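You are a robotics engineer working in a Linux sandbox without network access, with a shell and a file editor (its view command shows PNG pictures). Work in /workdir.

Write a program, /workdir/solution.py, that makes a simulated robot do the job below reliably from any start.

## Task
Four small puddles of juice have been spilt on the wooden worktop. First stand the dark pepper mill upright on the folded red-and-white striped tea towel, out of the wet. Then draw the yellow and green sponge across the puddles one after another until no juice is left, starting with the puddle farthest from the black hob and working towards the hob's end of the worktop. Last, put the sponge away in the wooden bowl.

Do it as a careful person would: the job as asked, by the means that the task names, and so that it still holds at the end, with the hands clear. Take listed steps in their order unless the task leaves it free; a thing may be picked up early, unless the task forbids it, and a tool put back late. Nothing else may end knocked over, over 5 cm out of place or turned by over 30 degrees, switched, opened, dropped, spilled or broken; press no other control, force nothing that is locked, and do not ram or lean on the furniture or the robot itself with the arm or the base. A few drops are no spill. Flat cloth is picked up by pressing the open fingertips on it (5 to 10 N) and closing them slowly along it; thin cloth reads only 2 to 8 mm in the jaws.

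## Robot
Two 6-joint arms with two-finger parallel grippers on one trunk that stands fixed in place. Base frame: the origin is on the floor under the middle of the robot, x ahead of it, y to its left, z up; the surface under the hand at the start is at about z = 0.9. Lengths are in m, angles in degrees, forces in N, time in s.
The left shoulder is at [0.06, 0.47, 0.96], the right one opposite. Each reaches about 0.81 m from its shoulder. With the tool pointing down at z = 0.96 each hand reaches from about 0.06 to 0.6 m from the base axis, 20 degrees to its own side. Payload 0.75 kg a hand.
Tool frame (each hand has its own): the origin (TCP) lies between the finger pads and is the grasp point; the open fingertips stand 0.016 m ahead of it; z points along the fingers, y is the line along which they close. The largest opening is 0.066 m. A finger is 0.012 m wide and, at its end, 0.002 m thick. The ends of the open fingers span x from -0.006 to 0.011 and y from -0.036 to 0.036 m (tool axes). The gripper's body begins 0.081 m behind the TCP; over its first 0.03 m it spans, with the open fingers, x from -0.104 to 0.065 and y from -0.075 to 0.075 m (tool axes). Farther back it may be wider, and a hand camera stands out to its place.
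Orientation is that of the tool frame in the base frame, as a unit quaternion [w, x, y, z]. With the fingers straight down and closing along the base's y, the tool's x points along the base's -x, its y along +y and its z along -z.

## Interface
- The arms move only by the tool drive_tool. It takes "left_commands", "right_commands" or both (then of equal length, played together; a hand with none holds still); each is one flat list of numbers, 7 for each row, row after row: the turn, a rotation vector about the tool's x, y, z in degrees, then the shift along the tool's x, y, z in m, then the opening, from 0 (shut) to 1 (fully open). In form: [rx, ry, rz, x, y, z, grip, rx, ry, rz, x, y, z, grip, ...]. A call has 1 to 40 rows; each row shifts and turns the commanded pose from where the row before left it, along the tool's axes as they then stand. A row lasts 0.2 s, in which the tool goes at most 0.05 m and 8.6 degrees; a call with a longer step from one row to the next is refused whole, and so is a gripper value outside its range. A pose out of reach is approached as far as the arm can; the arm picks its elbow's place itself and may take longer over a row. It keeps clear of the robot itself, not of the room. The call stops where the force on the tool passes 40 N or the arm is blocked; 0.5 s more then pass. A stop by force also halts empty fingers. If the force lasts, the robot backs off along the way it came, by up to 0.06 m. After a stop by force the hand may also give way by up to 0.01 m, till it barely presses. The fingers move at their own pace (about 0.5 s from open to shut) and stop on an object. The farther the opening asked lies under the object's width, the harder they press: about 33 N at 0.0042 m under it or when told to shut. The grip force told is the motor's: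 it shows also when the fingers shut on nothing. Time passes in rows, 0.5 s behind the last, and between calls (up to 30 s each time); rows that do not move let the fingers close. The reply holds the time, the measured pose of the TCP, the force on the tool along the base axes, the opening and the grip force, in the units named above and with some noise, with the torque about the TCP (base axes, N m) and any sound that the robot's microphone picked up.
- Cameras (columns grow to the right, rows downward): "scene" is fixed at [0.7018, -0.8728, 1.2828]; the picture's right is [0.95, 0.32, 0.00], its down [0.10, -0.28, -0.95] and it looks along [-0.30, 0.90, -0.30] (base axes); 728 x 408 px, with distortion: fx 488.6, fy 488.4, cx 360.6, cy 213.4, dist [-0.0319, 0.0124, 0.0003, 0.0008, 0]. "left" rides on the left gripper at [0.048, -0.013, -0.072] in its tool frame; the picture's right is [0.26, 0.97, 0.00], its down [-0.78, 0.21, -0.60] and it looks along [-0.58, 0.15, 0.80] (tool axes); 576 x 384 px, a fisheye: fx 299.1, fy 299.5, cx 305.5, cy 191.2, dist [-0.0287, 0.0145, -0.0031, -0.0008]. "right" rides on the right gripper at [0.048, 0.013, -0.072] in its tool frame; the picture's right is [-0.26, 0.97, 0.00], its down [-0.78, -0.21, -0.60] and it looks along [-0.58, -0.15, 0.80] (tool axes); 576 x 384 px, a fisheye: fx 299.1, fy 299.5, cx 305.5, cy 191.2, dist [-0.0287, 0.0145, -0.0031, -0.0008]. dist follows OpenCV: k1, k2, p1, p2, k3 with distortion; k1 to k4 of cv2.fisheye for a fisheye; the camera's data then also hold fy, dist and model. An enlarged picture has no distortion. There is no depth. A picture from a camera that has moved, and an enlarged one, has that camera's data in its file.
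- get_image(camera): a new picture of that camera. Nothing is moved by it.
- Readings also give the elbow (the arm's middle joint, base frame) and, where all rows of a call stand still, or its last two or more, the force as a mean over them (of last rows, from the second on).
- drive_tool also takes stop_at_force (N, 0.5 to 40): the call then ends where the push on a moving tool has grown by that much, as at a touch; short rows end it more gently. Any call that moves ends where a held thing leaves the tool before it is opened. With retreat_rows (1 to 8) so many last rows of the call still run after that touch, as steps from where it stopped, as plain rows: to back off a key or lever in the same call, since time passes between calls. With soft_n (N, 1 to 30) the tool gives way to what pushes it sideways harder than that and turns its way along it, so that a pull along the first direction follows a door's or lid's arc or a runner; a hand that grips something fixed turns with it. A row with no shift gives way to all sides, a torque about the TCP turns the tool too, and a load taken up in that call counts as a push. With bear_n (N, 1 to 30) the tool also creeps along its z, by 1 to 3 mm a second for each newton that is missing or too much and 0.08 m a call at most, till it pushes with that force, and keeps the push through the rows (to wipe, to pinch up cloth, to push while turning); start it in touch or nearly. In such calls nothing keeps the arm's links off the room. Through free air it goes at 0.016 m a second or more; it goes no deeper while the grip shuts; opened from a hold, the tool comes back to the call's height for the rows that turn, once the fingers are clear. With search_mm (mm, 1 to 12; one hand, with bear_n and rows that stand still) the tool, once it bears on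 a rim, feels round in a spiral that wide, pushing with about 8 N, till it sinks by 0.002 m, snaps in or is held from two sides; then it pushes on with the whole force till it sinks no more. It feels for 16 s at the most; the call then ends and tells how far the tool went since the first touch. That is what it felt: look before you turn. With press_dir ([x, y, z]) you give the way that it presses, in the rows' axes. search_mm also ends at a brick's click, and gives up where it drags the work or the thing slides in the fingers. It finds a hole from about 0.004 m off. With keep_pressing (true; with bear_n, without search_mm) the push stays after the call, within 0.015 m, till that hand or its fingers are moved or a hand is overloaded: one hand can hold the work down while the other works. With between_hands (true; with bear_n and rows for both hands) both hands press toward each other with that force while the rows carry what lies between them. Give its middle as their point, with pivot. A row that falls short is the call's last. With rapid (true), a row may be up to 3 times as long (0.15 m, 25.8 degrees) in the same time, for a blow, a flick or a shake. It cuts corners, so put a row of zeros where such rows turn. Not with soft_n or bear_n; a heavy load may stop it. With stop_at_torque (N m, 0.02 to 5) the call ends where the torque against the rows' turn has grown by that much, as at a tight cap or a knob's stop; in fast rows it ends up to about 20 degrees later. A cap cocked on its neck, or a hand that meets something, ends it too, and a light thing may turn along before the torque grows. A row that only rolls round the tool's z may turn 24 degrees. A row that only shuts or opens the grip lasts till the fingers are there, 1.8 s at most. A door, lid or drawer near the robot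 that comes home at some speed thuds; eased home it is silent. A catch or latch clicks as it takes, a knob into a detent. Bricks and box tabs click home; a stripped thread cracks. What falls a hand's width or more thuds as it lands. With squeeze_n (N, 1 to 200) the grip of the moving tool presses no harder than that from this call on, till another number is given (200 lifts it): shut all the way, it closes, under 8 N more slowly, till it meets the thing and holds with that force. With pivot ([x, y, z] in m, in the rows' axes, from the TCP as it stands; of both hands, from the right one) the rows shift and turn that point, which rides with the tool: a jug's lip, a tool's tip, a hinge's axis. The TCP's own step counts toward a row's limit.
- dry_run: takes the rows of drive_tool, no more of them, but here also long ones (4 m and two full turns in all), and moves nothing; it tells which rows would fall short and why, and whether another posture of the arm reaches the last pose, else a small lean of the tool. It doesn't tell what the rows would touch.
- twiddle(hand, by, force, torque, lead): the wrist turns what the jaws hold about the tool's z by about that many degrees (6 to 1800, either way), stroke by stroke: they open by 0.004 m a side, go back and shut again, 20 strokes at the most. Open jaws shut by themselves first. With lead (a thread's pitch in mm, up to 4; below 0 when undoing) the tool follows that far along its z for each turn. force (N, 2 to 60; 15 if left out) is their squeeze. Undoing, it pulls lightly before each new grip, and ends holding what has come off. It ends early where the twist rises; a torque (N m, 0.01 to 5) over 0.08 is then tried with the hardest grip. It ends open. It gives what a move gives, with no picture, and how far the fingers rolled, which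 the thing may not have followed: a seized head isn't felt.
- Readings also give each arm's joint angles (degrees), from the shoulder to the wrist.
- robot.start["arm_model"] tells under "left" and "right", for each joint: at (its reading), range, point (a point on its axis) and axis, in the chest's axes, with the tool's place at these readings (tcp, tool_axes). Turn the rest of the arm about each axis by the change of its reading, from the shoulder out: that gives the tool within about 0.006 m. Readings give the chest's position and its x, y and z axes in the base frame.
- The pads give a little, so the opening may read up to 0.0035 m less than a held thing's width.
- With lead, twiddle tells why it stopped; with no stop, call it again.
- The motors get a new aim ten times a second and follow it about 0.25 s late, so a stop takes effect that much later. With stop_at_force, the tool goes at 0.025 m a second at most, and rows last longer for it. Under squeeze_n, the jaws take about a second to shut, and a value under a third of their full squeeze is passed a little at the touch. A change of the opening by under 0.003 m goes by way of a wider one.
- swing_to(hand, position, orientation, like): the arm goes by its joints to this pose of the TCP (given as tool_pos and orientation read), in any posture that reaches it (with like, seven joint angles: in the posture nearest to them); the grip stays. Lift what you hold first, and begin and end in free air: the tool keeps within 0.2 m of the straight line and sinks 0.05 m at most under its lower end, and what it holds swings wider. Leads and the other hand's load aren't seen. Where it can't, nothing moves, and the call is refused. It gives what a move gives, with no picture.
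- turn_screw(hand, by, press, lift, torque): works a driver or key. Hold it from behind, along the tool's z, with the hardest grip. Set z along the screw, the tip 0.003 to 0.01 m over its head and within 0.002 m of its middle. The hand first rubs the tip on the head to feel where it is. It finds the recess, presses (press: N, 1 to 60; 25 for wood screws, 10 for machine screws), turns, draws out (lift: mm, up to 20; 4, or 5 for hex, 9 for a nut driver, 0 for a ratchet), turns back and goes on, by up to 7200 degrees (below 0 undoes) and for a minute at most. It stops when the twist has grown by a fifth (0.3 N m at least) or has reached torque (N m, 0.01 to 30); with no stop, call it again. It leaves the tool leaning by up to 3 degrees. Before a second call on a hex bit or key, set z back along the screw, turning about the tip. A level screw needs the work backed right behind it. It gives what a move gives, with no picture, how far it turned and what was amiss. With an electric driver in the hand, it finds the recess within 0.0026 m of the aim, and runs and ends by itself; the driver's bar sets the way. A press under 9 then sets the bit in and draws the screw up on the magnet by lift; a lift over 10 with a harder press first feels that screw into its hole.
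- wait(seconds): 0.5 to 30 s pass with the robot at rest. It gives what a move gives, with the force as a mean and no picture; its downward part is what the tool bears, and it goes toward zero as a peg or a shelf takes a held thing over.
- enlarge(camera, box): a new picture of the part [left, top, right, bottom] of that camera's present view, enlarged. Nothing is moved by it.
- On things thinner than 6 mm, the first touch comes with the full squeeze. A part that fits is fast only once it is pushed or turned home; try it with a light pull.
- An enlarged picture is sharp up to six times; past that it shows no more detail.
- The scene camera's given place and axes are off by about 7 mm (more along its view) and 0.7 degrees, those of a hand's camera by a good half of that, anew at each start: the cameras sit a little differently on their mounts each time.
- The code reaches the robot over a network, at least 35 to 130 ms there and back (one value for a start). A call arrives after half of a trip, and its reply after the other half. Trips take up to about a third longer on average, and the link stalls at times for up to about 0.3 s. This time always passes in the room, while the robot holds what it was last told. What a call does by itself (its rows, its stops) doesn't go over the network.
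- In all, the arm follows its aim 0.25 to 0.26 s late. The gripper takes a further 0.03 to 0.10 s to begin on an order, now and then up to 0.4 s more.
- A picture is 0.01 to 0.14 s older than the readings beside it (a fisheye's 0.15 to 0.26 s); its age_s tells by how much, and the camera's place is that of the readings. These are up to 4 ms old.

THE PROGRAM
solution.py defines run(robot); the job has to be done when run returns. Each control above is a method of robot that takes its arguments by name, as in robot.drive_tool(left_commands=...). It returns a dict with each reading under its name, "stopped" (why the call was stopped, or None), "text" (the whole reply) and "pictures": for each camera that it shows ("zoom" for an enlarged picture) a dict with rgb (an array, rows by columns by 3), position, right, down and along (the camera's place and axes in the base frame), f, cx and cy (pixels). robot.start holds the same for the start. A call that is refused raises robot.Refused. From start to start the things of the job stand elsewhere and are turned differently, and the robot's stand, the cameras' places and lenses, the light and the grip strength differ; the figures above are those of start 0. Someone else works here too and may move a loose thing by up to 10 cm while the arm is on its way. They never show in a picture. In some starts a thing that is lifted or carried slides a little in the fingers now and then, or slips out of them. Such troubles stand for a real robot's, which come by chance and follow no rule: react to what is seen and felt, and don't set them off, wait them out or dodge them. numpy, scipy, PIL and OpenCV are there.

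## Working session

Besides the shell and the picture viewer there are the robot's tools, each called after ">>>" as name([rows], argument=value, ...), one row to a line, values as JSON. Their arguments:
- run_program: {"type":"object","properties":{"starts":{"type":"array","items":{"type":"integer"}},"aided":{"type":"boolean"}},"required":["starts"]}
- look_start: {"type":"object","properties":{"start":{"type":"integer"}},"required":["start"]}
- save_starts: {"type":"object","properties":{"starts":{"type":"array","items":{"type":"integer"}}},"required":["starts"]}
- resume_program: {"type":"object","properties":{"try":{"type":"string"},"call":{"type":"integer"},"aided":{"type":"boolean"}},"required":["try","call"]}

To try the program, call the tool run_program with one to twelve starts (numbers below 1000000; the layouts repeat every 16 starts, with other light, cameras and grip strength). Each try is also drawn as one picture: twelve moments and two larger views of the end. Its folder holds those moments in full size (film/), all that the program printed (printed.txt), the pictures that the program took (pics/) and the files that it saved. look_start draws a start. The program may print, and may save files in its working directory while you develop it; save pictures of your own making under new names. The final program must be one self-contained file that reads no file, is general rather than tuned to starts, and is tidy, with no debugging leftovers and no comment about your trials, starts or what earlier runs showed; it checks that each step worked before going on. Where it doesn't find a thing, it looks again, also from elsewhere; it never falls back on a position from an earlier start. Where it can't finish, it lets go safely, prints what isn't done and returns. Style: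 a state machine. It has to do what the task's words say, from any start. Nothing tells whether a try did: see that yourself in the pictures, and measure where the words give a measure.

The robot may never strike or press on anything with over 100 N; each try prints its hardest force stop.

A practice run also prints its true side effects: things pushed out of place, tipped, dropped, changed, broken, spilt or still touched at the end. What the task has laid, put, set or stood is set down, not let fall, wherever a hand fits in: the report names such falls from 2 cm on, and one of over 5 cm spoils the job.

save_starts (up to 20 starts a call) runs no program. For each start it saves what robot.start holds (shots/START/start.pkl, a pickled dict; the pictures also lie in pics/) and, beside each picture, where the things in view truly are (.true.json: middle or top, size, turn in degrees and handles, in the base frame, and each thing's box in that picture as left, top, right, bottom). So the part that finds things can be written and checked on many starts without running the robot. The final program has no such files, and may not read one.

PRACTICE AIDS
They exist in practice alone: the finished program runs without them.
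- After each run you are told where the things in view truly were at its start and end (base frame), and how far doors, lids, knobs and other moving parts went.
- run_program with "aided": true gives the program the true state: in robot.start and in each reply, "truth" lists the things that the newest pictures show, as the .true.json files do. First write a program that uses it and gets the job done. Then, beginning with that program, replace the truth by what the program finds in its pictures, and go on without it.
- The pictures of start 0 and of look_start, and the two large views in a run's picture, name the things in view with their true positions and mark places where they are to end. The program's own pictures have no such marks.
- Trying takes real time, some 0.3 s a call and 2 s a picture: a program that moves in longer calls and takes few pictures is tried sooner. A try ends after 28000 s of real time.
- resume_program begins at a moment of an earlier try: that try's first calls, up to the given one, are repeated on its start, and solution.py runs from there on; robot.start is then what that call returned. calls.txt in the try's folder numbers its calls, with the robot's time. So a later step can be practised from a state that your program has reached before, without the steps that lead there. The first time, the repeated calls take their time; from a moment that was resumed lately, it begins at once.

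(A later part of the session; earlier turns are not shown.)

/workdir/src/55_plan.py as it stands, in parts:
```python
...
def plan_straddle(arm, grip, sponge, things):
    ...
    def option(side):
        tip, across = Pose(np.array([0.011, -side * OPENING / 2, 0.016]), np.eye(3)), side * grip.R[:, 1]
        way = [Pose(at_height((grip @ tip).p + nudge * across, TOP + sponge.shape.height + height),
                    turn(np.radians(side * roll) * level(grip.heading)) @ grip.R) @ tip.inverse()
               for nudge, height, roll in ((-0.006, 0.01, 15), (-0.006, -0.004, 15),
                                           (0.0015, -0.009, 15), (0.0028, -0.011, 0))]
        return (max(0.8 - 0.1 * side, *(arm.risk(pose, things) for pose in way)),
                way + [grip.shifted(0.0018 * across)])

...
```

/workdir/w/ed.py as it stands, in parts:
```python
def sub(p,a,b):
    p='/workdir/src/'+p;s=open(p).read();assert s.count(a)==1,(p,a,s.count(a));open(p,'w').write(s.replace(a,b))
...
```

```bash
cd /workdir/w; cat ed.py; cat > /tmp/p.py <<'E'
from ed import *
sub('55_plan.py','''((-0.006, 0.01, 15), (-0.006, -0.004, 15),
                                           (0.0015, -0.009, 15), (0.0028, -0.011, 0))]''','''((-0.0055, 0.01, 14), (-0.0055, -0.005, 14),
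                                           (0.0025, -0.008, 14), (0.0038, -0.009, 0))]''')
sub('55_plan.py','0.0018 * across','0.0023 * across')
E
PYTHONPATH=. python3 /tmp/p.py; cd ..; cat src/[0-9]*.py w/entry.py w/dev_tail.py > solution.py; grep -n "0.0055" src/55_plan.py; grep -h "ENTRY\|SETBACK" runs/028*/notes.txt runs/029*/notes.txt | cut -c1-200; ls runs | tail
```

```text
def sub(p,a,b):
    p='/workdir/src/'+p;s=open(p).read();assert s.count(a)==1,(p,a,s.count(a));open(p,'w').write(s.replace(a,b))
def block(p,start,end,new):
    p='/workdir/src/'+p;s=open(p).read();a=s.index(start);b=s.index(end,a+1) if end else len(s);open(p,'w').write(s[:a]+new+s[b:])
75:               for nudge, height, roll in ((-0.0055, 0.01, 14), (-0.0055, -0.005, 14),
[40] ENTRY 18 54 1 seen -1.2 along 1.2 yaw 1.9 q 0.86 | [1.2 -1.3 > 0 0] [-0.3 -4.2 > 0 0] [0.9 -1.7 > 2 0] [0.9 -1.9 > 4 0] [1.2 -3.9 > 4 0] 4 0.0413
[62] ENTRY 42 46 1 seen -2.2 along 1.9 yaw 0.7 q 0.77 | [0.5 -1.2 > 0 0] [-1.6 -4.4 > 0 0] [0.4 -5.2 > 1 0] [-0.6 -0.8 > 3 0] [0.1 -3.1 > 3 0] 4 0.0424
[84] ENTRY 22 54 1 seen -1.2 along 1.7 yaw 1.5 q 0.82 | [0.9 0.3 > 0 0] [-1.8 -2.5 > 0 0] [-0.8 0.0 > 2 0] [1.3 0.4 > 5 0] [0.6 -1.4 > 5 0] 6 0.0379
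[106] ENTRY 46 46 1 seen -2.2 along 1.4 yaw 0.9 q 0.77 | [-0.1 -0.6 > 0 0] [-2.3 -3.6 > 0 0] [0.0 -3.3 > 2 1] [-1.4 0.0 > 3 0] [-0.5 -0.9 > 4 0] 4 0.0402
[128] ENTRY 14 54 1 seen -1.2 along 0.7 yaw 1.6 q 0.87 | [-0.9 1.1 > 0 0] [-3.6 -2.5 > 0 0] [-0.6 -0.0 > 1 0] [0.7 0.1 > 4 0] [0.9 -0.9 > 4 0] 4 0.0407
[152] ENTRY 56 46 1 seen -2.4 along 2.0 yaw 1.0 q 0.77 | [-0.8 -0.6 > 0 0] [-1.0 -2.9 > 0 0] [-1.3 0.4 > 1 0] [0.1 -0.8 > 5 0] [1.3 -4.2 > 6 0] 5 0.0441
[52] ENTRY 17 54 1 seen -0.4 along -0.4 yaw 0.2 q 0.75 | [0.8 -1.6 > 0 0] [-1.1 -2.9 > 0 0] [0.9 -1.3 > 2 0] [0.1 -1.7 > 3 0] [0.9 -2.5 > 3 0] 2 0.0428
[74] ENTRY 28 54 -1 seen -1.5 along -0.4 yaw -0.9 q 0.81 | [-0.8 -1.0 > 0 0] [-1.5 -1.5 > 0 0] [-0.8 1.0 > 0 0] [-1.4 0.2 > 1 0] [-0.6 -0.6 > 1 0] -1 0.0429
[96] ENTRY 20 54 1 seen -0.9 along -0.3 yaw 1.0 q 0.79 | [1.1 -0.7 > 0 0] [-0.5 -1.6 > 0 0] [0.5 -1.3 > 2 0] [0.8 -1.7 > 4 0] [1.2 -2.3 > 4 0] 2 0.0431
[118] ENTRY 54 54 1 seen -0.8 along -0.1 yaw 0.8 q 0.81 | [0.2 -1.8 > 0 0] [-1.2 -2.8 > 0 0] [0.8 0.3 > 1 1] [0.1 0.3 > 4 0] [0.6 -3.3 > 4 0] 2 0.0415
[153] ENTRY 69 54 1 seen -0.0 along -0.7 yaw 0.6 q 0.92 | [-0.2 -3.2 > 0 0] [-0.3 -2.9 > 0 0] [0.4 0.0 > 1 0] [0.3 -0.4 > 3 0] [1.2 -2.5 > 4 0] 2 0.0451
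[175] ENTRY 45 46 1 seen -1.4 along -0.2 yaw 1.1 q 0.77 | [0.8 -1.0 > 0 0] [0.3 -1.8 > 0 0] [0.5 -3.1 > 1 0] [0.8 0.2 > 3 0] [0.9 -2.5 > 3 0] 3 0.0432
[51] ENTRY 70 54 -1 seen -0.9 along 0.2 yaw -0.2 q 0.96 | [0.3 -1.4 > 0 0] [-0.6 -2.9 > 0 0] [0.7 -1.3 > 2 0] [-0.4 -1.1 > 2 0] [0.3 -3.0 > 3 0] 3 0.0479
[73] ENTRY 42 46 1 seen -1.6 along 1.3 yaw 0.9 q 0.77 | [-0.5 -0.5 > 0 0] [-2.0 -2.4 > 0 0] [-0.6 -3.1 > 1 0] [0.1 0.6 > 4 1] [0.8 -1.9 > 4 0] 4 0.0493
[95] ENTRY 52 46 1 seen -1.3 along 0.9 yaw 1.3 q 0.88 | [-0.1 0.3 > 0 0] [-2.1 -2.4 > 0 0] [0.1 1.1 > 1 1] [0.6 1.1 > 3 0] [-0.4 -1.1 > 3 0] 3 0.0493
[117] ENTRY 54 46 1 seen -1.1 along 1.3 yaw 0.9 q 0.83 | [-0.7 -0.5 > 0 0] [-1.4 -2.7 > 0 0] [0.5 0.3 > 1 1] [-0.3 0.2 > 3 0] [0.9 -2.2 > 3 0] 3 0.0498
[139] ENTRY 26 46 1 seen -1.5 along 1.9 yaw 0.2 q 0.74 | [0.5 -0.3 > 0 0] [-0.9 -2.6 > 0 0] [0.3 0.4 > 2 0] [-0.3 -0.7 > 3 0] [-0.0 -2.1 > 3 0] 2 0.0497
[161] ENTRY 47 46 1 seen -1.1 along 1.4 yaw 1.2 q 0.85 | [0.8 0.1 > 0 0] [-0.2 -1.5 > 0 0] [0.0 -0.0 > 1 1] [1.0 1.0 > 4 1] [1.1 -1.3 > 4 0] 2 0.0496
[52] ENTRY 18 54 1 seen -1.6 along 0.0 yaw 0.9 q 0.80 | [0.5 -2.3 > 0 0] [0.0 -3.3 > 0 0] [-0.0 -1.2 > 1 0] [0.5 -2.1 > 3 0] [1.2 -2.2 > 3 0] 4 0.0436
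[76] ENTRY 49 46 1 seen -2.6 along -0.3 yaw 1.2 q 0.76 | [-0.7 -1.8 > 0 0] [-0.7 -1.8 > 0 0] [0.2 -1.9 > 1 0] [-0.5 -0.2 > 2 0] [0.6 -2.1 > 3 0] 2 0.0456
[98] ENTRY 27 54 -1 seen -0.8 along -0.3 yaw 0.4 q 0.88 | [0.2 -1.5 > 0 0] [-1.9 -2.7 > 0 0] [0.6 0.2 > 0 0] [0.4 -0.3 > 1 0] [0.2 -2.0 > 1 0] -1 0.0432
[120] ENTRY 25 54 -1 seen -1.2 along -0.2 yaw 0.2 q 0.81 | [-0.4 -0.6 > 0 0] [-1.0 -3.1 > 0 0] [0.6 0.5 > 0 0] [1.1 1.9 > 2 4] [2.4 2.0 > 5 6] 4 0.0392
[122] SETBACK the sponge slipped out of the fingers
[139] ENTRY 35 46 1 seen -1.4 along -0.7 yaw 0.5 q 0.77 | [-0.4 -1.2 > 0 0] [-0.7 -2.0 > 0 0] [-0.5 -2.1 > 0 0] [-0.6 -1.7 > 2 0] [-0.2 -2.3 > 2 0] 0 0.042
[161] ENTRY 28 54 1 seen -1.4 along -0.4 yaw 1.6 q 0.81 | [-0.1 -1.2 > 0 0] [-1.5 -4.1 > 0 0] [-0.6 -1.5 > 1 0] [-0.8 -2.1 > 2 0] [0.3 -2.8 > 3 0] 2 0.0441
[53] ENTRY 56 54 1 seen -1.4 along 0.4 yaw 1.4 q 0.84 | [-0.4 -1.9 > 0 0] [-0.7 -3.5 > 0 0] [0.4 -0.8 > 3 0] [0.9 -1.6 > 4 0] [1.3 -3.7 > 4 0] 3 0.0399
[79] ENTRY 32 46 1 seen -0.8 along -0.1 yaw 0.8 q 0.84 | [0.7 -0.4 > 0 0] [0.1 -2.1 > 0 0] [-0.4 -1.0 > 0 0] [-0.1 0.7 > 3 0] [0.3 -0.5 > 3 0] 3 0.0419
[101] ENTRY 49 46 1 seen -1.3 along 0.1 yaw 1.1 q 0.80 | [1.8 -0.6 > 0 0] [1.8 -2.1 > 0 0] [-0.2 0.4 > 2 0] [0.5 -0.4 > 4 0] [2.1 -0.9 > 6 0] 5 0.0399
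[123] ENTRY 52 46 -1 seen -1.0 along 0.9 yaw 0.2 q 0.69 | [-0.5 -2.7 > 0 0] [-2.8 -3.5 > 0 0] [-0.2 -5.4 > 0 0] [-0.6 1.5 > 2 3] [1.1 2.5 > 5 5] 6 0.0398
[125] SETBACK the sponge slipped out of the fingers
[142] ENTRY 40 46 1 seen -1.3 along -0.4 yaw 1.2 q 0.89 | [1.2 -1.4 > 0 0] [0.7 -2.9 > 0 0] [0.0 -2.4 > 1 0] [0.7 -3.1 > 4 0] [1.6 -2.3 > 4 0] 3 0.0393
[164] ENTRY 49 46 1 seen -1.8 along 0.6 yaw 0.9 q 0.76 | [2.2 -1.4 > 0 0] [0.7 -2.8 > 0 0] [-0.1 -3.9 > 1 0] [0.1 1.8 > 3 0] [1.0 -3.1 > 3 0] 2 0.0439
[52] ENTRY 62 46 -1 seen -2.2 along 3.5 yaw -2.1 q 0.60 | [1.1 -0.7 > 0 0] [-0.7 -3.2 > 0 0] [1.5 -0.5 > 2 0] [-0.1 -0.9 > 2 0] [1.2 -3.5 > 3 0] 3 0.05
[74] ENTRY 15 46 1 seen -2.9 along 0.4 yaw 0.8 q 0.73 | [0.2 -0.6 > 0 0] [-1.8 -3.1 > 0 0] [-0.8 -0.1 > 1 0] [-0.8 -0.2 > 2 0] [0.1 -2.1 > 3 0] 3 0.0508
[96] ENTRY 20 46 1 seen -2.4 along 0.3 yaw 1.0 q 0.75 | [0.2 -0.8 > 0 0] [-2.7 -3.8 > 0 0] [-1.3 -1.0 > 1 0] [-1.8 -1.2 > 2 0] [-0.8 -3.5 > 2 0] 2 0.0511
[118] ENTRY 18 46 1 seen -1.2 along 0.8 yaw -1.4 q 0.74 | [-0.1 -0.8 > 0 0] [-3.7 -3.7 > 0 0] [-1.0 -0.3 > 0 0] [-0.5 1.0 > 2 3] [2.4 3.1 > 4 5] 4 0.0471
[120] SETBACK the sponge slipped out of the fingers
[137] ENTRY 37 46 1 seen -2.3 along 0.4 yaw 0.8 q 0.75 | [-0.4 -1.8 > 0 0] [-1.4 -4.2 > 0 0] [-1.4 -6.1 > 0 0] [-1.6 -0.2 > 1 1] [-0.8 -4.4 > 1 0] 1 0.0505
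[159] ENTRY 30 46 -1 seen -2.3 along 4.4 yaw -0.6 q 0.59 | [0.8 -0.5 > 0 0] [-0.0 -2.6 > 0 0] [1.2 -2.5 > 1 0] [0.7 0.8 > 2 0] [1.8 -2.8 > 2 0] 3 0.0496
[51] ENTRY 76 54 -1 seen -1.6 along -1.2 yaw 0.3 q 1.00 | [-1.0 0.7 > 0 0] [-1.7 -2.7 > 0 0] [0.8 -0.8 > 1 0] [-0.3 -2.0 > 2 0] [0.2 -2.9 > 2 0] 2 0.0465
[73] ENTRY 58 46 1 seen -1.7 along 1.8 yaw 1.1 q 0.81 | [-1.2 -0.6 > 0 0] [-2.2 -1.9 > 0 0] [0.1 1.1 > 0 0] [-1.1 0.5 > 1 0] [0.4 -2.2 > 2 0] 2 0.05
[95] ENTRY 19 46 1 seen -1.3 along 0.4 yaw 1.2 q 0.88 | [-0.1 1.3 > 0 0] [-1.4 -2.2 > 0 0] [-1.0 -0.5 > 0 0] [-0.9 0.4 > 2 0] [-0.5 -2.2 > 2 0] 2 0.0496
[117] ENTRY 30 46 1 seen -1.3 along 1.2 yaw 0.1 q 0.76 | [-0.8 -0.6 > 0 0] [-1.6 -3.5 > 0 0] [-0.1 -2.3 > 0 0] [-0.9 -1.8 > 1 0] [-0.4 -3.4 > 2 0] 1 0.0496
[139] ENTRY 43 46 1 seen -2.1 along 1.3 yaw 0.6 q 0.75 | [-0.2 -0.7 > 0 0] [-0.8 -3.5 > 0 0] [-0.1 -1.8 > 1 0] [-0.4 0.3 > 3 0] [0.8 -2.5 > 4 0] 3 0.0496
[161] ENTRY 26 54 1 seen -0.7 along 0.6 yaw 1.4 q 0.96 | [-0.0 -1.9 > 0 0] [-2.1 -4.3 > 0 0] [-0.3 -1.6 > 1 0] [1.3 -1.5 > 4 0] [0.8 -3.7 > 4 0] 3 0.05
027_start1003
027_start1007
027_start1010
028_start1003
028_start1010
028_start204
029_start1010
029_start1021
029_start1031
029_start204
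```

```bash
cd /workdir/w; cat > /tmp/p.py <<'E'
from ed import *
sub('55_plan.py','''(0.0025, -0.008, 14), (0.0038, -0.009, 0))]''','''(0.0032, -0.0075, 14), (0.0044, -0.008, 0))]''')
sub('55_plan.py','0.0023 * across','0.003 * across')
E
PYTHONPATH=. python3 /tmp/p.py; cd ..; cat src/[0-9]*.py w/entry.py w/dev_tail.py > solution.py
```

```text
(no output)
```

>>> run_program(starts=[1010,1021,1031,204,1003], aided=true)

```text
start 1010: the program ran to its end; ended at 392 s after 220 calls; force stops 0; side effects: sponge is still touched; picture: runs/030_start1010/film.png
truly, at the start (base frame, m): pepper mill middle [0.582, 0.272, 0.937], turned -40.0 degrees; folded tea towel middle [0.314, 0.436, 0.908], turned 119.0 degrees; sponge middle [0.534, 0.118, 0.916]; wooden bowl middle [0.508, -0.27, 0.931], turned 150.0 degrees; kitchen scale tare button middle [0.534, -0.525, 0.919], slid to -0.0 (shut 0.0, open 0.002); head of the pepper mill middle [0.582, 0.272, 1.004], turned to 0.0 degrees (shut 0.0, open 360.0); tied bunch of rosemary middle [0.659, 0.323, 1.055], turned -89.0 degrees; kitchen scale middle [0.62, -0.47, 0.909], turned -90.0 degrees; ramekin middle [0.57, -0.66, 0.923], turned -90.0 degrees
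truly, at the end (base frame, m): pepper mill middle [0.582, 0.272, 0.937], turned -40.0 degrees; folded tea towel middle [0.314, 0.436, 0.908], turned 119.0 degrees; sponge middle [0.575, -0.097, 0.916]; wooden bowl middle [0.508, -0.27, 0.931], turned 148.0 degrees; front white chopping board middle [0.843, -0.225, 0.904], turned -90.0 degrees; kitchen scale middle [0.62, -0.47, 0.909], turned -90.0 degrees; top of the pepper mill middle [0.582, 0.272, 0.972], turned -40.0 degrees; steel bowl of chopped herbs middle [0.94, -0.031, 0.935], turned -90.0 degrees; head of the pepper mill middle [0.582, 0.272, 1.004], turned to 0.0 degrees (shut 0.0, open 360.0); sprig of rosemary middle [0.815, -0.387, 0.909], turned 2.0 degrees; big steel bowl of curd cheese middle [0.823, 0.194, 0.942], turned -90.0 degrees; kitchen scale tare button middle [0.534, -0.525, 0.919], slid to -0.0 (shut 0.0, open 0.002); faceted glass middle [0.672, 0.313, 0.948], turned -40.0 degrees; dip dish middle [0.85, -0.45, 0.915], turned -90.0 degrees
truly, parts that move: kitchen scale tare button slides from 0 (shut) to 2 (open) mm: -0 at the start, -0 to -0 on the way, -0 at the end; head of the pepper mill turns from 0 (shut) to 360 (open) degrees: 0 at the start, 0 to 0 on the way, 0 at the end
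Not done: not all juice is wiped up; the sponge is not in the bowl.

start 1021: the program ran to its end; ended at 361 s after 172 calls; force stops 0; side effects: sponge is still touched; picture: runs/030_start1021/film.png
truly, at the start (base frame, m): pepper mill middle [0.632, 0.272, 0.937], turned -40.0 degrees; folded tea towel middle [0.385, 0.37, 0.908], turned -49.0 degrees; sponge middle [0.617, 0.036, 0.916]; wooden bowl middle [0.635, -0.222, 0.931], turned -81.0 degrees; kitchen scale tare button middle [0.584, -0.525, 0.919], slid to -0.0 (shut 0.0, open 0.002); ramekin middle [0.62, -0.66, 0.923], turned -90.0 degrees; kitchen scale middle [0.67, -0.47, 0.909], turned -90.0 degrees
truly, at the end (base frame, m): pepper mill middle [0.632, 0.272, 0.937], turned -40.0 degrees; folded tea towel middle [0.385, 0.37, 0.908], turned -49.0 degrees; sponge middle [0.589, -0.01, 0.916]; wooden bowl middle [0.635, -0.222, 0.931], turned -81.0 degrees; head of the pepper mill middle [0.632, 0.272, 1.004], turned to 0.0 degrees (shut 0.0, open 360.0); faceted glass middle [0.722, 0.313, 0.948], turned -40.0 degrees; big steel bowl of curd cheese middle [0.873, 0.194, 0.942], turned -90.0 degrees; front white chopping board middle [0.893, -0.225, 0.904], turned -90.0 degrees; tied bunch of rosemary middle [0.709, 0.323, 1.055], turned -89.0 degrees; steel bowl of chopped herbs middle [0.99, -0.031, 0.935], turned -90.0 degrees
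truly, parts that move: kitchen scale tare button slides from 0 (shut) to 2 (open) mm: -0 at the start, -0 to -0 on the way, -0 at the end; head of the pepper mill turns from 0 (shut) to 360 (open) degrees: 0 at the start, 0 to 0 on the way, 0 at the end
regrip_sponge: the sponge slipped out of the fingers
Not done: not all juice is wiped up; the sponge is not in the bowl.

start 1031: the program ran to its end; ended at 302 s after 162 calls; force stops 0; side effects: sponge is still touched; picture: runs/030_start1031/film.png
truly, at the start (base frame, m): pepper mill middle [0.582, 0.222, 0.937], turned -40.0 degrees; folded tea towel middle [0.423, 0.383, 0.908], turned 159.0 degrees; sponge middle [0.577, -0.051, 0.916]; wooden bowl middle [0.585, -0.23, 0.931], turned -90.0 degrees
truly, at the end (base frame, m): pepper mill middle [0.582, 0.222, 0.937], turned -40.0 degrees; folded tea towel middle [0.423, 0.383, 0.908], turned 159.0 degrees; sponge middle [0.548, 0.019, 0.916]; wooden bowl middle [0.585, -0.23, 0.931], turned -90.0 degrees; head of the pepper mill middle [0.582, 0.222, 1.004], turned to 0.0 degrees (shut 0.0, open 360.0); faceted glass middle [0.672, 0.263, 0.948], turned -40.0 degrees; tied bunch of rosemary middle [0.659, 0.273, 1.055], turned -89.0 degrees; big steel bowl of curd cheese middle [0.823, 0.144, 0.942], turned -90.0 degrees; tablespoon in the cheese middle [0.903, 0.22, 0.966], turned -144.0 degrees; steel bowl of chopped herbs middle [0.94, -0.081, 0.935], turned -90.0 degrees; front white chopping board middle [0.843, -0.275, 0.904], turned -90.0 degrees
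truly, parts that move: kitchen scale tare button slides from 0 (shut) to 2 (open) mm: -0 at the start, -0 to -0 on the way, -0 at the end; head of the pepper mill turns from 0 (shut) to 360 (open) degrees: 0 at the start, 0 to 0 on the way, 0 at the end
Not done: not all juice is wiped up; the sponge is not in the bowl.

start 204: the program ran to its end; ended at 320 s after 174 calls; force stops 0; side effects: sponge is still touched; picture: runs/030_start204/film.png
truly, at the start (base frame, m): pepper mill middle [0.582, 0.222, 0.937], turned -40.0 degrees; folded tea towel middle [0.38, 0.301, 0.908], turned 75.0 degrees; sponge middle [0.63, 0.003, 0.916]; wooden bowl middle [0.564, -0.306, 0.931], turned -41.0 degrees
truly, at the end (base frame, m): pepper mill middle [0.582, 0.222, 0.937], turned -40.0 degrees; folded tea towel middle [0.38, 0.301, 0.908], turned 75.0 degrees; sponge middle [0.551, -0.053, 0.916]; wooden bowl middle [0.564, -0.306, 0.931], turned -41.0 degrees; head of the pepper mill middle [0.582, 0.222, 1.004], turned to 0.0 degrees (shut 0.0, open 360.0); big steel bowl of curd cheese middle [0.823, 0.144, 0.942], turned -90.0 degrees; faceted glass middle [0.672, 0.263, 0.948], turned -40.0 degrees; front white chopping board middle [0.843, -0.275, 0.904], turned -90.0 degrees; tied bunch of rosemary middle [0.659, 0.273, 1.055], turned -89.0 degrees; steel bowl of chopped herbs middle [0.94, -0.081, 0.935], turned -90.0 degrees; tablespoon in the cheese middle [0.903, 0.22, 0.966], turned -144.0 degrees
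truly, parts that move: head of the pepper mill turns from 0 (shut) to 360 (open) degrees: 0 at the start, 0 to 0 on the way, 0 at the end; kitchen scale tare button slides from 0 (shut) to 2 (open) mm: -0 at the start, -0 to -0 on the way, -0 at the end
Not done: not all juice is wiped up; the sponge is not in the bowl.

start 1003: the program ran to its end; ended at 284 s after 147 calls; force stops 0; side effects: sponge is still touched; picture: runs/030_start1003/film.png
truly, at the start (base frame, m): pepper mill middle [0.582, 0.272, 0.937], turned -40.0 degrees; folded tea towel middle [0.357, 0.408, 0.908], turned -158.0 degrees; sponge middle [0.618, 0.003, 0.916]; wooden bowl middle [0.584, -0.244, 0.931], turned -89.0 degrees; head of the pepper mill middle [0.582, 0.272, 1.004], turned to 0.0 degrees (shut 0.0, open 360.0); kitchen scale tare button middle [0.534, -0.525, 0.919], slid to -0.0 (shut 0.0, open 0.002); tied bunch of rosemary middle [0.659, 0.323, 1.055], turned -89.0 degrees; kitchen scale middle [0.62, -0.47, 0.909], turned -90.0 degrees; ramekin middle [0.57, -0.66, 0.923], turned -90.0 degrees; faceted glass middle [0.672, 0.313, 0.948], turned -40.0 degrees
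truly, at the end (base frame, m): pepper mill middle [0.582, 0.272, 0.937], turned -40.0 degrees; folded tea towel middle [0.357, 0.408, 0.908], turned -158.0 degrees; sponge middle [0.549, 0.002, 0.916]; wooden bowl middle [0.584, -0.244, 0.931], turned -89.0 degrees; head of the pepper mill middle [0.582, 0.272, 1.004], turned to 0.0 degrees (shut 0.0, open 360.0); faceted glass middle [0.672, 0.313, 0.948], turned -40.0 degrees; big steel bowl of curd cheese middle [0.823, 0.194, 0.942], turned -90.0 degrees; tied bunch of rosemary middle [0.659, 0.323, 1.055], turned -89.0 degrees; front white chopping board middle [0.843, -0.225, 0.904], turned -90.0 degrees; steel bowl of chopped herbs middle [0.94, -0.031, 0.935], turned -90.0 degrees
truly, parts that move: head of the pepper mill turns from 0 (shut) to 360 (open) degrees: 0 at the start, 0 to 0 on the way, 0 at the end; kitchen scale tare button slides from 0 (shut) to 2 (open) mm: -0 at the start, -0 to -0 on the way, -0 at the end
regrip_sponge: the sponge slipped out of the fingers
Not done: not all juice is wiped up; the sponge is not in the bowl.
```

```bash
cd /workdir; grep -h "ENTRY\|SETBACK" runs/030*/notes.txt | sed 's/seen.*|//' | cut -c1-200
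```

```text
[40] ENTRY 18 54 1  [1.7 -1.3 > 0 0] [-0.0 -3.8 > 0 0] [1.1 -1.4 > 3 0] [1.3 -0.3 > 6 3] [2.2 1.2 > 10 8] 10 0.0336
[42] SETBACK the sponge slipped out of the fingers
[59] ENTRY 40 46 1  [0.6 -2.2 > 0 0] [-0.9 -2.8 > 0 0] [0.7 -3.5 > 3 0] [1.1 0.3 > 5 1] [0.2 -2.1 > 4 0] 4 0.0395
[81] ENTRY 45 46 1  [-0.5 -0.4 > 0 0] [-1.9 -3.0 > 0 0] [0.8 -2.1 > 3 0] [0.4 -0.3 > 4 0] [-0.4 1.1 > 4 2] 2 0.0405
[103] ENTRY 18 54 1  [-0.4 -0.9 > 0 0] [-2.1 -3.4 > 0 0] [-0.4 0.0 > 3 0] [1.2 -0.9 > 5 0] [1.2 -4.5 > 4 0] 4 0.0424
[125] ENTRY 46 46 1  [0.1 -1.8 > 0 0] [-2.2 -2.7 > 0 0] [0.5 -2.6 > 4 0] [-0.1 0.2 > 5 0] [-1.0 -4.4 > 3 0] 3 0.0394
[147] ENTRY 31 54 -1  [0.7 -0.0 > 0 0] [-0.4 -3.7 > 0 0] [0.5 0.8 > 1 0] [1.1 -0.3 > 3 0] [0.8 -2.1 > 3 0] 2 0.0424
[52] ENTRY 17 54 1  [-0.0 -1.6 > 0 0] [-1.9 -3.3 > 0 0] [-0.7 -1.5 > 2 0] [-0.5 -1.9 > 3 0] [-0.1 -3.3 > 3 0] 3 0.0441
[98] ENTRY 30 54 -1  [0.1 -1.0 > 0 0] [-0.7 -2.4 > 0 0] [0.1 0.1 > 0 0] [-0.0 -0.6 > 2 0] [0.7 -2.6 > 3 0] 0 0.0442
[120] ENTRY 41 46 1  [-0.9 -1.7 > 0 0] [-1.1 -2.7 > 0 0] [-0.4 -5.0 > 2 0] [-0.3 -5.5 > 4 0] [-0.5 -2.5 > 2 0] 2 0.0462
[176] ENTRY 61 54 1  [-0.8 -0.7 > 0 0] [-1.8 -2.2 > 0 0] [-0.8 1.4 > 1 0] [-1.4 0.8 > 2 0] [-0.3 -1.3 > 4 0] 1 0.0444
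[198] ENTRY 21 54 1  [-0.6 -0.6 > 0 0] [-3.0 -1.5 > 0 0] [-1.4 -0.8 > 1 0] [-1.1 -1.3 > 3 0] [-0.5 -2.4 > 4 0] 2 0.0428
[220] ENTRY 34 38 -1  [1.5 -0.3 > 0 0] [-0.0 -1.2 > 0 0] [-0.1 -3.5 > 1 0] [0.4 2.0 > 3 0] [1.6 -0.5 > 3 0] 3 0.0466
[53] ENTRY 56 54 1  [-0.4 -1.3 > 0 0] [-1.1 -5.2 > 0 0] [1.5 -0.9 > 5 1] [0.8 -0.5 > 6 3] [2.6 0.1 > 9 6] 8 0.0377
[55] SETBACK the sponge slipped out of the fingers
[72] ENTRY 38 46 -1  [1.7 0.2 > 0 0] [0.3 -2.3 > 0 0] [-0.4 -2.1 > 0 0] [0.3 -4.2 > 1 0] [1.1 -2.8 > 2 0] 1 0.0426
[94] ENTRY 61 54 1  [1.2 -1.5 > 0 0] [-0.1 -3.6 > 0 0] [0.1 -1.7 > 4 0] [0.0 -1.3 > 4 0] [0.5 -4.0 > 4 0] 2 0.0429
[116] ENTRY 17 54 1  [1.4 -0.2 > 0 0] [-0.0 -1.1 > 0 0] [-1.1 0.6 > 3 0] [0.8 -1.1 > 5 0] [1.7 -3.3 > 5 0] 5 0.0422
[138] ENTRY 44 46 -1  [-0.2 -1.4 > 0 0] [-0.5 -2.0 > 0 0] [0.0 -4.3 > 0 0] [-1.7 -1.0 > 0 0] [-0.9 -2.4 > 0 0] -1 0.0427
[172] ENTRY 54 54 -1  [-0.3 -1.7 > 0 0] [-1.3 -4.6 > 0 0] [-0.5 -1.7 > 0 0] [-1.9 -1.1 > 0 0] [-1.3 -4.0 > 0 0] -1 0.0456
[52] ENTRY 62 46 -1  [1.0 -1.2 > 0 0] [-1.9 -3.4 > 0 0] [-0.2 -1.7 > 2 0] [0.1 -1.4 > 4 0] [0.8 -4.5 > 4 0] 3 0.0509
[74] ENTRY 26 46 -1  [0.1 -1.1 > 0 0] [-0.7 -3.8 > 0 0] [0.6 0.7 > 2 0] [-0.1 0.1 > 3 0] [1.3 -3.1 > 3 0] 3 0.0495
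[96] ENTRY 59 38 1  [-1.1 -0.8 > 0 0] [-1.1 -3.0 > 0 0] [-1.1 1.9 > 2 0] [-2.3 0.1 > 3 0] [-0.5 -2.1 > 4 0] 4 0.0494
[118] ENTRY 34 46 1  [-0.5 -1.5 > 0 0] [-1.6 -2.9 > 0 0] [-0.7 -0.5 > 2 0] [-1.2 -0.8 > 3 0] [-0.7 -2.3 > 3 0] 3 0.0508
[140] ENTRY 29 46 -1  [1.1 -0.2 > 0 0] [0.6 -3.1 > 0 0] [-0.5 1.3 > 1 0] [-0.0 0.6 > 3 0] [1.1 -1.8 > 4 0] 3 0.0491
[162] ENTRY 40 46 1  [-0.9 -0.4 > 0 0] [-2.1 -2.7 > 0 0] [-2.2 -3.7 > 1 0] [-2.2 -0.8 > 3 0] [-1.1 -2.6 > 3 0] 2 0.0493
[51] ENTRY 63 46 1  [0.0 -1.8 > 0 0] [-0.8 -2.6 > 0 0] [-0.2 1.5 > 1 0] [0.0 0.1 > 3 0] [2.1 -2.1 > 4 0] 4 0.0498
[75] ENTRY 43 46 1  [-0.2 -1.0 > 0 0] [-1.8 -1.7 > 0 0] [-0.7 -2.4 > 1 0] [0.3 2.3 > 4 2] [1.6 -2.0 > 5 0] 4 0.0495
[97] ENTRY 20 54 1  [1.2 -1.0 > 0 0] [-0.6 -3.0 > 0 0] [0.0 -0.6 > 2 0] [-0.0 -1.4 > 4 0] [0.6 -3.5 > 4 0] 4 0.0502
[119] ENTRY 50 46 1  [0.9 0.0 > 0 0] [0.4 -1.9 > 0 0] [0.7 0.5 > 3 1] [0.1 0.9 > 4 0] [0.4 -2.8 > 4 0] 3 0.0498
[152] ENTRY 38 46 1  [1.1 -0.8 > 0 0] [0.0 -2.3 > 0 0] [-1.1 -3.2 > 1 0] [-0.3 -0.4 > 4 0] [0.6 -2.4 > 4 0] 4 0.0496
[174] ENTRY 48 46 1  [0.4 -0.3 > 0 0] [-1.0 -1.0 > 0 0] [-0.2 0.5 > 2 1] [0.7 1.7 > 5 0] [1.5 -2.1 > 5 0] 4 0.05
```

```bash
cd /workdir/w; cat > /tmp/p.py <<'E'
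from ed import *
sub('55_plan.py','''((-0.0055, 0.01, 14), (-0.0055, -0.005, 14),
                                           (0.0032, -0.0075, 14), (0.0044, -0.008, 0))]''','''((-0.005, 0.01, 15), (-0.005, -0.007, 15),
                                           (0.0038, -0.0105, 15), (0.0033, -0.0115, 0))]''')
sub('55_plan.py','0.003 * across','0.002 * across')
E
PYTHONPATH=. python3 /tmp/p.py; cd ..; cat src/[0-9]*.py w/entry.py w/dev_tail.py > solution.py
```

```text
(no output)
```

>>> run_program(starts=[1010,1021,1031,204,1003], aided=true)

```text
start 1010: the program ran to its end; ended at 331 s after 172 calls; force stops 0; side effects: sponge is still touched; picture: runs/031_start1010/film.png
truly, at the start (base frame, m): pepper mill middle [0.582, 0.272, 0.937], turned -40.0 degrees; folded tea towel middle [0.314, 0.436, 0.908], turned 119.0 degrees; sponge middle [0.534, 0.118, 0.916]; wooden bowl middle [0.508, -0.27, 0.931], turned 150.0 degrees; kitchen scale tare button middle [0.534, -0.525, 0.919], slid to -0.0 (shut 0.0, open 0.002); head of the pepper mill middle [0.582, 0.272, 1.004], turned to 0.0 degrees (shut 0.0, open 360.0); tied bunch of rosemary middle [0.659, 0.323, 1.055], turned -89.0 degrees; kitchen scale middle [0.62, -0.47, 0.909], turned -90.0 degrees; ramekin middle [0.57, -0.66, 0.923], turned -90.0 degrees
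truly, at the end (base frame, m): pepper mill middle [0.582, 0.272, 0.937], turned -40.0 degrees; folded tea towel middle [0.314, 0.436, 0.908], turned 119.0 degrees; sponge middle [0.53, 0.041, 0.925]; wooden bowl middle [0.508, -0.27, 0.931], turned 150.0 degrees; head of the pepper mill middle [0.582, 0.272, 1.004], turned to 0.0 degrees (shut 0.0, open 360.0); faceted glass middle [0.672, 0.313, 0.948], turned -40.0 degrees; big steel bowl of curd cheese middle [0.823, 0.194, 0.942], turned -90.0 degrees; tied bunch of rosemary middle [0.659, 0.323, 1.055], turned -89.0 degrees; front white chopping board middle [0.843, -0.225, 0.904], turned -90.0 degrees; steel bowl of chopped herbs middle [0.94, -0.031, 0.935], turned -90.0 degrees
truly, parts that move: kitchen scale tare button slides from 0 (shut) to 2 (open) mm: -0 at the start, -0 to -0 on the way, -0 at the end; head of the pepper mill turns from 0 (shut) to 360 (open) degrees: 0 at the start, 0 to 0 on the way, 0 at the end
regrip_sponge: the sponge slipped out of the fingers
Not done: not all juice is wiped up; the sponge is not in the bowl.

start 1021: the program ran to its end; ended at 346 s after 171 calls; force stops 0; side effects: sponge is still touched; picture: runs/031_start1021/film.png
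truly, at the start (base frame, m): pepper mill middle [0.632, 0.272, 0.937], turned -40.0 degrees; folded tea towel middle [0.385, 0.37, 0.908], turned -49.0 degrees; sponge middle [0.617, 0.036, 0.916]; wooden bowl middle [0.635, -0.222, 0.931], turned -81.0 degrees; kitchen scale tare button middle [0.584, -0.525, 0.919], slid to -0.0 (shut 0.0, open 0.002); ramekin middle [0.62, -0.66, 0.923], turned -90.0 degrees; kitchen scale middle [0.67, -0.47, 0.909], turned -90.0 degrees
truly, at the end (base frame, m): pepper mill middle [0.632, 0.272, 0.937], turned -40.0 degrees; folded tea towel middle [0.385, 0.37, 0.908], turned -49.0 degrees; sponge middle [0.558, -0.043, 0.922]; wooden bowl middle [0.635, -0.222, 0.931], turned -81.0 degrees; head of the pepper mill middle [0.632, 0.272, 1.004], turned to 0.0 degrees (shut 0.0, open 360.0); front white chopping board middle [0.893, -0.225, 0.904], turned -90.0 degrees; faceted glass middle [0.722, 0.313, 0.948], turned -40.0 degrees; big steel bowl of curd cheese middle [0.873, 0.194, 0.942], turned -90.0 degrees; kitchen scale middle [0.67, -0.47, 0.909], turned -90.0 degrees; tied bunch of rosemary middle [0.709, 0.323, 1.055], turned -89.0 degrees
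truly, parts that move: kitchen scale tare button slides from 0 (shut) to 2 (open) mm: -0 at the start, -0 to -0 on the way, -0 at the end; head of the pepper mill turns from 0 (shut) to 360 (open) degrees: 0 at the start, 0 to 0 on the way, 0 at the end
regrip_sponge: the sponge slipped out of the fingers
Not done: not all juice is wiped up; the sponge is not in the bowl.

start 1031: the program ran to its end; ended at 478 s after 255 calls; force stops 0; side effects: sponge is still touched; picture: runs/031_start1031/film.png
truly, at the start (base frame, m): pepper mill middle [0.582, 0.222, 0.937], turned -40.0 degrees; folded tea towel middle [0.423, 0.383, 0.908], turned 159.0 degrees; sponge middle [0.577, -0.051, 0.916]; wooden bowl middle [0.585, -0.23, 0.931], turned -90.0 degrees
truly, at the end (base frame, m): pepper mill middle [0.582, 0.222, 0.937], turned -40.0 degrees; folded tea towel middle [0.423, 0.383, 0.908], turned 159.0 degrees; sponge middle [0.257, -0.518, 1.155]; wooden bowl middle [0.585, -0.23, 0.931], turned -90.0 degrees; kitchen scale tare button middle [0.534, -0.575, 0.919], slid to -0.0 (shut 0.0, open 0.002); kitchen scale middle [0.62, -0.52, 0.909], turned -90.0 degrees; ramekin middle [0.57, -0.71, 0.923], turned -90.0 degrees
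truly, parts that move: kitchen scale tare button slides from 0 (shut) to 2 (open) mm: -0 at the start, -0 to -0 on the way, -0 at the end; head of the pepper mill turns from 0 (shut) to 360 (open) degrees: 0 at the start, 0 to 0 on the way, 0 at the end; right double base unit door turns from 0 (shut) to 108 (open) degrees: 0 at the start, 0 to 0 on the way, 0 at the end
regrip_sponge: the sponge sticks in the open fingers
check_sponge: the sponge is not to be seen
approach_sponge: the sponge is out of reach
Not done: the sponge is not in the bowl.

start 204: the program ran to its end; ended at 309 s after 158 calls; force stops 0; side effects: sponge is still touched; picture: runs/031_start204/film.png
truly, at the start (base frame, m): pepper mill middle [0.582, 0.222, 0.937], turned -40.0 degrees; folded tea towel middle [0.38, 0.301, 0.908], turned 75.0 degrees; sponge middle [0.63, 0.003, 0.916]; wooden bowl middle [0.564, -0.306, 0.931], turned -41.0 degrees
truly, at the end (base frame, m): pepper mill middle [0.582, 0.222, 0.937], turned -40.0 degrees; folded tea towel middle [0.38, 0.301, 0.908], turned 75.0 degrees; sponge middle [0.581, 0.005, 0.916]; wooden bowl middle [0.564, -0.306, 0.931], turned -41.0 degrees; head of the pepper mill middle [0.582, 0.222, 1.004], turned to 0.0 degrees (shut 0.0, open 360.0); faceted glass middle [0.672, 0.263, 0.948], turned -40.0 degrees; big steel bowl of curd cheese middle [0.823, 0.144, 0.942], turned -90.0 degrees; tied bunch of rosemary middle [0.659, 0.273, 1.055], turned -89.0 degrees; steel bowl of chopped herbs middle [0.94, -0.081, 0.935], turned -90.0 degrees; tablespoon in the cheese middle [0.903, 0.22, 0.966], turned -144.0 degrees; front white chopping board middle [0.843, -0.275, 0.904], turned -90.0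 degrees
truly, parts that move: head of the pepper mill turns from 0 (shut) to 360 (open) degrees: 0 at the start, 0 to 0 on the way, 0 at the end; kitchen scale tare button slides from 0 (shut) to 2 (open) mm: -0 at the start, -0 to -0 on the way, -0 at the end
regrip_sponge: the sponge slipped out of the fingers
Not done: not all juice is wiped up; the sponge is not in the bowl.

start 1003: the program ran to its end; ended at 286 s after 149 calls; force stops 0; side effects: sponge is still touched; picture: runs/031_start1003/film.png
truly, at the start (base frame, m): pepper mill middle [0.582, 0.272, 0.937], turned -40.0 degrees; folded tea towel middle [0.357, 0.408, 0.908], turned -158.0 degrees; sponge middle [0.618, 0.003, 0.916]; wooden bowl middle [0.584, -0.244, 0.931], turned -89.0 degrees; head of the pepper mill middle [0.582, 0.272, 1.004], turned to 0.0 degrees (shut 0.0, open 360.0); kitchen scale tare button middle [0.534, -0.525, 0.919], slid to -0.0 (shut 0.0, open 0.002); tied bunch of rosemary middle [0.659, 0.323, 1.055], turned -89.0 degrees; kitchen scale middle [0.62, -0.47, 0.909], turned -90.0 degrees; ramekin middle [0.57, -0.66, 0.923], turned -90.0 degrees; faceted glass middle [0.672, 0.313, 0.948], turned -40.0 degrees
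truly, at the end (base frame, m): pepper mill middle [0.582, 0.272, 0.937], turned -40.0 degrees; folded tea towel middle [0.357, 0.408, 0.908], turned -158.0 degrees; sponge middle [0.556, -0.023, 0.916]; wooden bowl middle [0.584, -0.244, 0.931], turned -89.0 degrees; head of the pepper mill middle [0.582, 0.272, 1.004], turned to 0.0 degrees (shut 0.0, open 360.0); front white chopping board middle [0.843, -0.225, 0.904], turned -90.0 degrees; big steel bowl of curd cheese middle [0.823, 0.194, 0.942], turned -90.0 degrees; faceted glass middle [0.672, 0.313, 0.948], turned -40.0 degrees; steel bowl of chopped herbs middle [0.94, -0.031, 0.935], turned -90.0 degrees; tied bunch of rosemary middle [0.659, 0.323, 1.055], turned -89.0 degrees; kitchen scale middle [0.62, -0.47, 0.909], turned -90.0 degrees; sprig of rosemary middle [0.815, -0.387, 0.909], turned 2.0 degrees
truly, parts that move: head of the pepper mill turns from 0 (shut) to 360 (open) degrees: 0 at the start, 0 to 0 on the way, 0 at the end; kitchen scale tare button slides from 0 (shut) to 2 (open) mm: -0 at the start, -0 to -0 on the way, -0 at the end
regrip_sponge: the sponge slipped out of the fingers
Not done: not all juice is wiped up; the sponge is not in the bowl.
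```

```bash
cd /workdir; grep -h "ENTRY\|SETBACK" runs/031*/notes.txt | sed 's/seen.*|//' | cut -c1-200; grep -h -B6 -A3 "slipped" runs/030_start1021/notes.txt runs/030_start1003/notes.txt | cut -c1-200
```

```text
[40] ENTRY 18 54 1  [0.3 -2.3 > 0 0] [-1.2 -3.6 > 0 0] [-0.0 -0.9 > 3 0] [0.2 -1.3 > 3 0] [0.3 -6.3 > 3 0] 2 0.0402
[62] ENTRY 48 46 1  [0.1 -1.9 > 0 0] [-2.0 -4.0 > 0 0] [-0.8 -2.6 > 3 0] [-0.5 -0.1 > 3 0] [-0.1 -5.0 > 3 0] 3 0.0409
[84] ENTRY 43 46 1  [-1.2 -1.7 > 0 0] [-2.8 -3.7 > 0 0] [-2.0 -5.7 > 1 0] [0.1 3.0 > 5 2] [1.3 2.2 > 9 7] 9 0.0356
[86] SETBACK the sponge slipped out of the fingers
[103] ENTRY 12 54 1  [-0.8 0.9 > 0 0] [-3.2 -2.2 > 0 0] [-0.5 0.4 > 3 0] [0.3 -0.7 > 3 0] [-0.1 -1.6 > 3 0] 2 0.0427
[125] ENTRY 25 54 -1  [0.0 -0.0 > 0 0] [-0.2 -1.3 > 0 0] [-0.3 1.1 > 1 0] [1.2 0.7 > 3 0] [1.7 -1.8 > 3 0] 0 0.0427
[149] ENTRY 53 46 1  [-1.6 0.1 > 0 0] [-2.0 -3.7 > 0 0] [0.8 0.4 > 5 1] [0.2 0.7 > 4 0] [0.4 -1.4 > 5 0] 3 0.0429
[52] ENTRY 17 54 1  [0.8 -0.8 > 0 0] [-0.7 -3.7 > 0 0] [-0.5 -1.7 > 3 0] [-0.0 -2.2 > 3 0] [0.7 -4.0 > 3 0] 3 0.0454
[85] ENTRY 35 46 -1  [0.1 -1.5 > 0 0] [-0.8 -2.4 > 0 0] [0.2 -1.1 > 1 0] [-0.2 -0.0 > 1 0] [0.5 -3.4 > 1 0] 1 0.0435
[107] ENTRY 25 54 -1  [-0.4 -1.4 > 0 0] [-1.5 -1.8 > 0 0] [-0.6 -0.1 > 1 0] [-0.0 -1.2 > 1 0] [0.4 -2.0 > 1 0] -1 0.0427
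[131] ENTRY 50 46 1  [-0.4 -1.8 > 0 0] [-1.1 -3.1 > 0 0] [1.3 0.0 > 3 1] [0.4 2.9 > 4 2] [3.3 2.1 > 8 6] 7 0.0423
[133] SETBACK the sponge slipped out of the fingers
[150] ENTRY 25 54 1  [0.1 -2.2 > 0 0] [-0.9 -3.9 > 0 0] [0.2 -2.1 > 3 0] [-0.3 -2.3 > 3 0] [0.5 -3.8 > 4 0] 1 0.0446
[172] ENTRY 57 54 1  [-0.7 -2.5 > 0 0] [-2.1 -3.6 > 0 0] [0.3 -0.9 > 3 0] [0.4 2.5 > 5 3] [3.7 1.4 > 9 8] 7 0.0395
[53] ENTRY 56 54 1  [-0.3 -1.8 > 0 0] [-0.8 -3.5 > 0 0] [1.6 -1.6 > 5 0] [1.8 1.6 > 7 4] [2.6 0.9 > 10 6] 10 0.0377
[55] SETBACK the sponge slipped out of the fingers
[72] ENTRY -10 54 1  [-1.3 -0.1 > 0 0] [-2.6 -3.6 > 0 0] [-1.2 -2.2 > 2 0] [-0.8 -2.9 > 3 0] [-0.3 -4.1 > 3 0] 2 0.043
[105] ENTRY 29 46 1  [-0.8 1.9 > 0 0] [-1.7 -1.3 > 0 0] [-1.4 -0.4 > 3 0] [-1.0 0.3 > 4 0] [-0.8 -0.5 > 4 0] 3 0.0423
[127] ENTRY 54 38 -1  [2.1 0.9 > 0 0] [1.5 -2.2 > 0 0] [0.7 0.1 > 1 0] [1.6 0.7 > 2 1] [1.8 -1.4 > 2 0] 2 0.0447
[149] ENTRY 49 46 1  [-0.8 2.2 > 0 0] [-3.0 -2.2 > 0 0] [-3.2 -2.8 > 1 0] [-1.2 0.5 > 2 0] [-1.1 -1.1 > 2 0] 1 0.0403
[171] ENTRY 40 46 1  [-1.6 1.9 > 0 0] [-2.4 -0.7 > 0 0] [-2.0 -3.2 > 2 0] [-1.2 -3.6 > 4 4] [-0.4 3.6 > 6 5] 6 0.0389
[52] ENTRY 62 46 -1  [1.0 -1.2 > 0 0] [-0.7 -3.5 > 0 0] [-0.3 -1.3 > 2 0] [-0.2 -0.8 > 3 0] [0.6 -4.1 > 3 0] 2 0.0511
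[74] ENTRY 20 46 1  [0.3 -0.6 > 0 0] [-1.6 -3.6 > 0 0] [-0.7 -0.9 > 3 0] [-1.0 -0.9 > 3 0] [-0.1 -3.4 > 3 0] 3 0.0512
[96] ENTRY 15 46 1  [0.4 -1.2 > 0 0] [-0.7 -2.8 > 0 0] [-1.1 -1.6 > 2 0] [0.6 1.1 > 5 3] [2.1 2.7 > 6 5] 6 0.0471
[168] SETBACK the sponge sticks in the open fingers
[253] SETBACK the sponge is not to be seen
[253] SETBACK the sponge is out of reach
[253] SETBACK the sponge is out of reach
[253] SETBACK the sponge is out of reach
[253] SETBACK the sponge is out of reach
[253] SETBACK the sponge is out of reach
[253] SETBACK the sponge is out of reach
[253] SETBACK the sponge is out of reach
[253] SETBACK the sponge is out of reach
[253] SETBACK the sponge is out of reach
[253] SETBACK the sponge is out of reach
[253] SETBACK the sponge is out of reach
[253] SETBACK the sponge is out of reach
[253] SETBACK the sponge is out of reach
[253] SETBACK the sponge is out of reach
[253] SETBACK the sponge is out of reach
[253] SETBACK the sponge is out of reach
[253] SETBACK the sponge is out of reach
[253] SETBACK the sponge is out of reach
[253] SETBACK the sponge is out of reach
[253] SETBACK the sponge is out of reach
[51] ENTRY 63 46 1  [0.6 -2.2 > 0 0] [-0.6 -3.2 > 0 0] [-0.6 1.2 > 1 0] [1.0 -1.1 > 4 0] [2.0 -2.4 > 4 0] 4 0.0499
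[73] ENTRY 24 46 1  [0.5 1.1 > 0 0] [-3.1 -1.3 > 0 0] [0.7 1.7 > 4 0] [0.5 0.1 > 5 0] [1.1 -0.5 > 5 0] 4 0.0497
[95] ENTRY 39 46 1  [1.0 -0.7 > 0 0] [-0.8 -2.5 > 0 0] [0.4 -2.6 > 3 0] [1.1 -0.6 > 4 0] [1.1 -1.5 > 4 0] 2 0.0497
[117] ENTRY 46 46 1  [0.5 0.4 > 0 0] [-0.2 -1.6 > 0 0] [2.2 -1.0 > 5 0] [0.9 3.3 > 6 1] [2.9 3.4 > 8 4] 8 0.0463
[119] SETBACK the sponge slipped out of the fingers
[136] ENTRY 21 46 1  [1.0 -0.6 > 0 0] [-0.7 -2.3 > 0 0] [-0.0 -0.2 > 3 0] [0.7 -0.4 > 4 0] [0.6 -1.7 > 4 0] 3 0.0497
[158] ENTRY 42 46 1  [0.1 -0.5 > 0 0] [-1.6 -3.0 > 0 0] [-0.7 -5.2 > 2 0] [-0.0 0.3 > 4 1] [0.7 -3.3 > 4 0] 4 0.0503
[43] find sponge 1 [0.5854 0.0297 0.9   ] 56 0.91
[43] == grip_sponge
[45] find sponge 1 [0.5843 0.0281 0.9   ] 56 0.95
[53] took 0.0377 7.2
[53] ENTRY 56 54 1 seen -1.1 along 0.3 yaw 1.1 q 0.83 | [-0.4 -1.3 > 0 0] [-1.1 -5.2 > 0 0] [1.5 -0.9 > 5 1] [0.8 -0.5 > 6 3] [2.6 0.1 > 9 6] 8 0.0377
[54] == regrip_sponge
[55] SETBACK the sponge slipped out of the fingers
[55] == recover
[60] find sponge 2 [ 0.576  -0.0528  0.9   ] 39 0.97
[60] == choose
--
[30] find sponge 1 [ 6.14e-01 -3.00e-04  9.00e-01] 19 0.96
[30] == grip_sponge
[32] find sponge 1 [ 6.123e-01 -5.000e-04  9.000e-01] 18 0.94
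[40] took 0.0336 7.2
[40] ENTRY 18 54 1 seen -1.2 along 1.3 yaw 1.9 q 0.87 | [1.7 -1.3 > 0 0] [-0.0 -3.8 > 0 0] [1.1 -1.4 > 3 0] [1.3 -0.3 > 6 3] [2.2 1.2 > 10 8] 10 0.0336
[41] == regrip_sponge
[42] SETBACK the sponge slipped out of the fingers
[42] == recover
[47] find sponge 2 [ 0.5267 -0.0151  0.9   ] 41 0.86
[47] == choose
```

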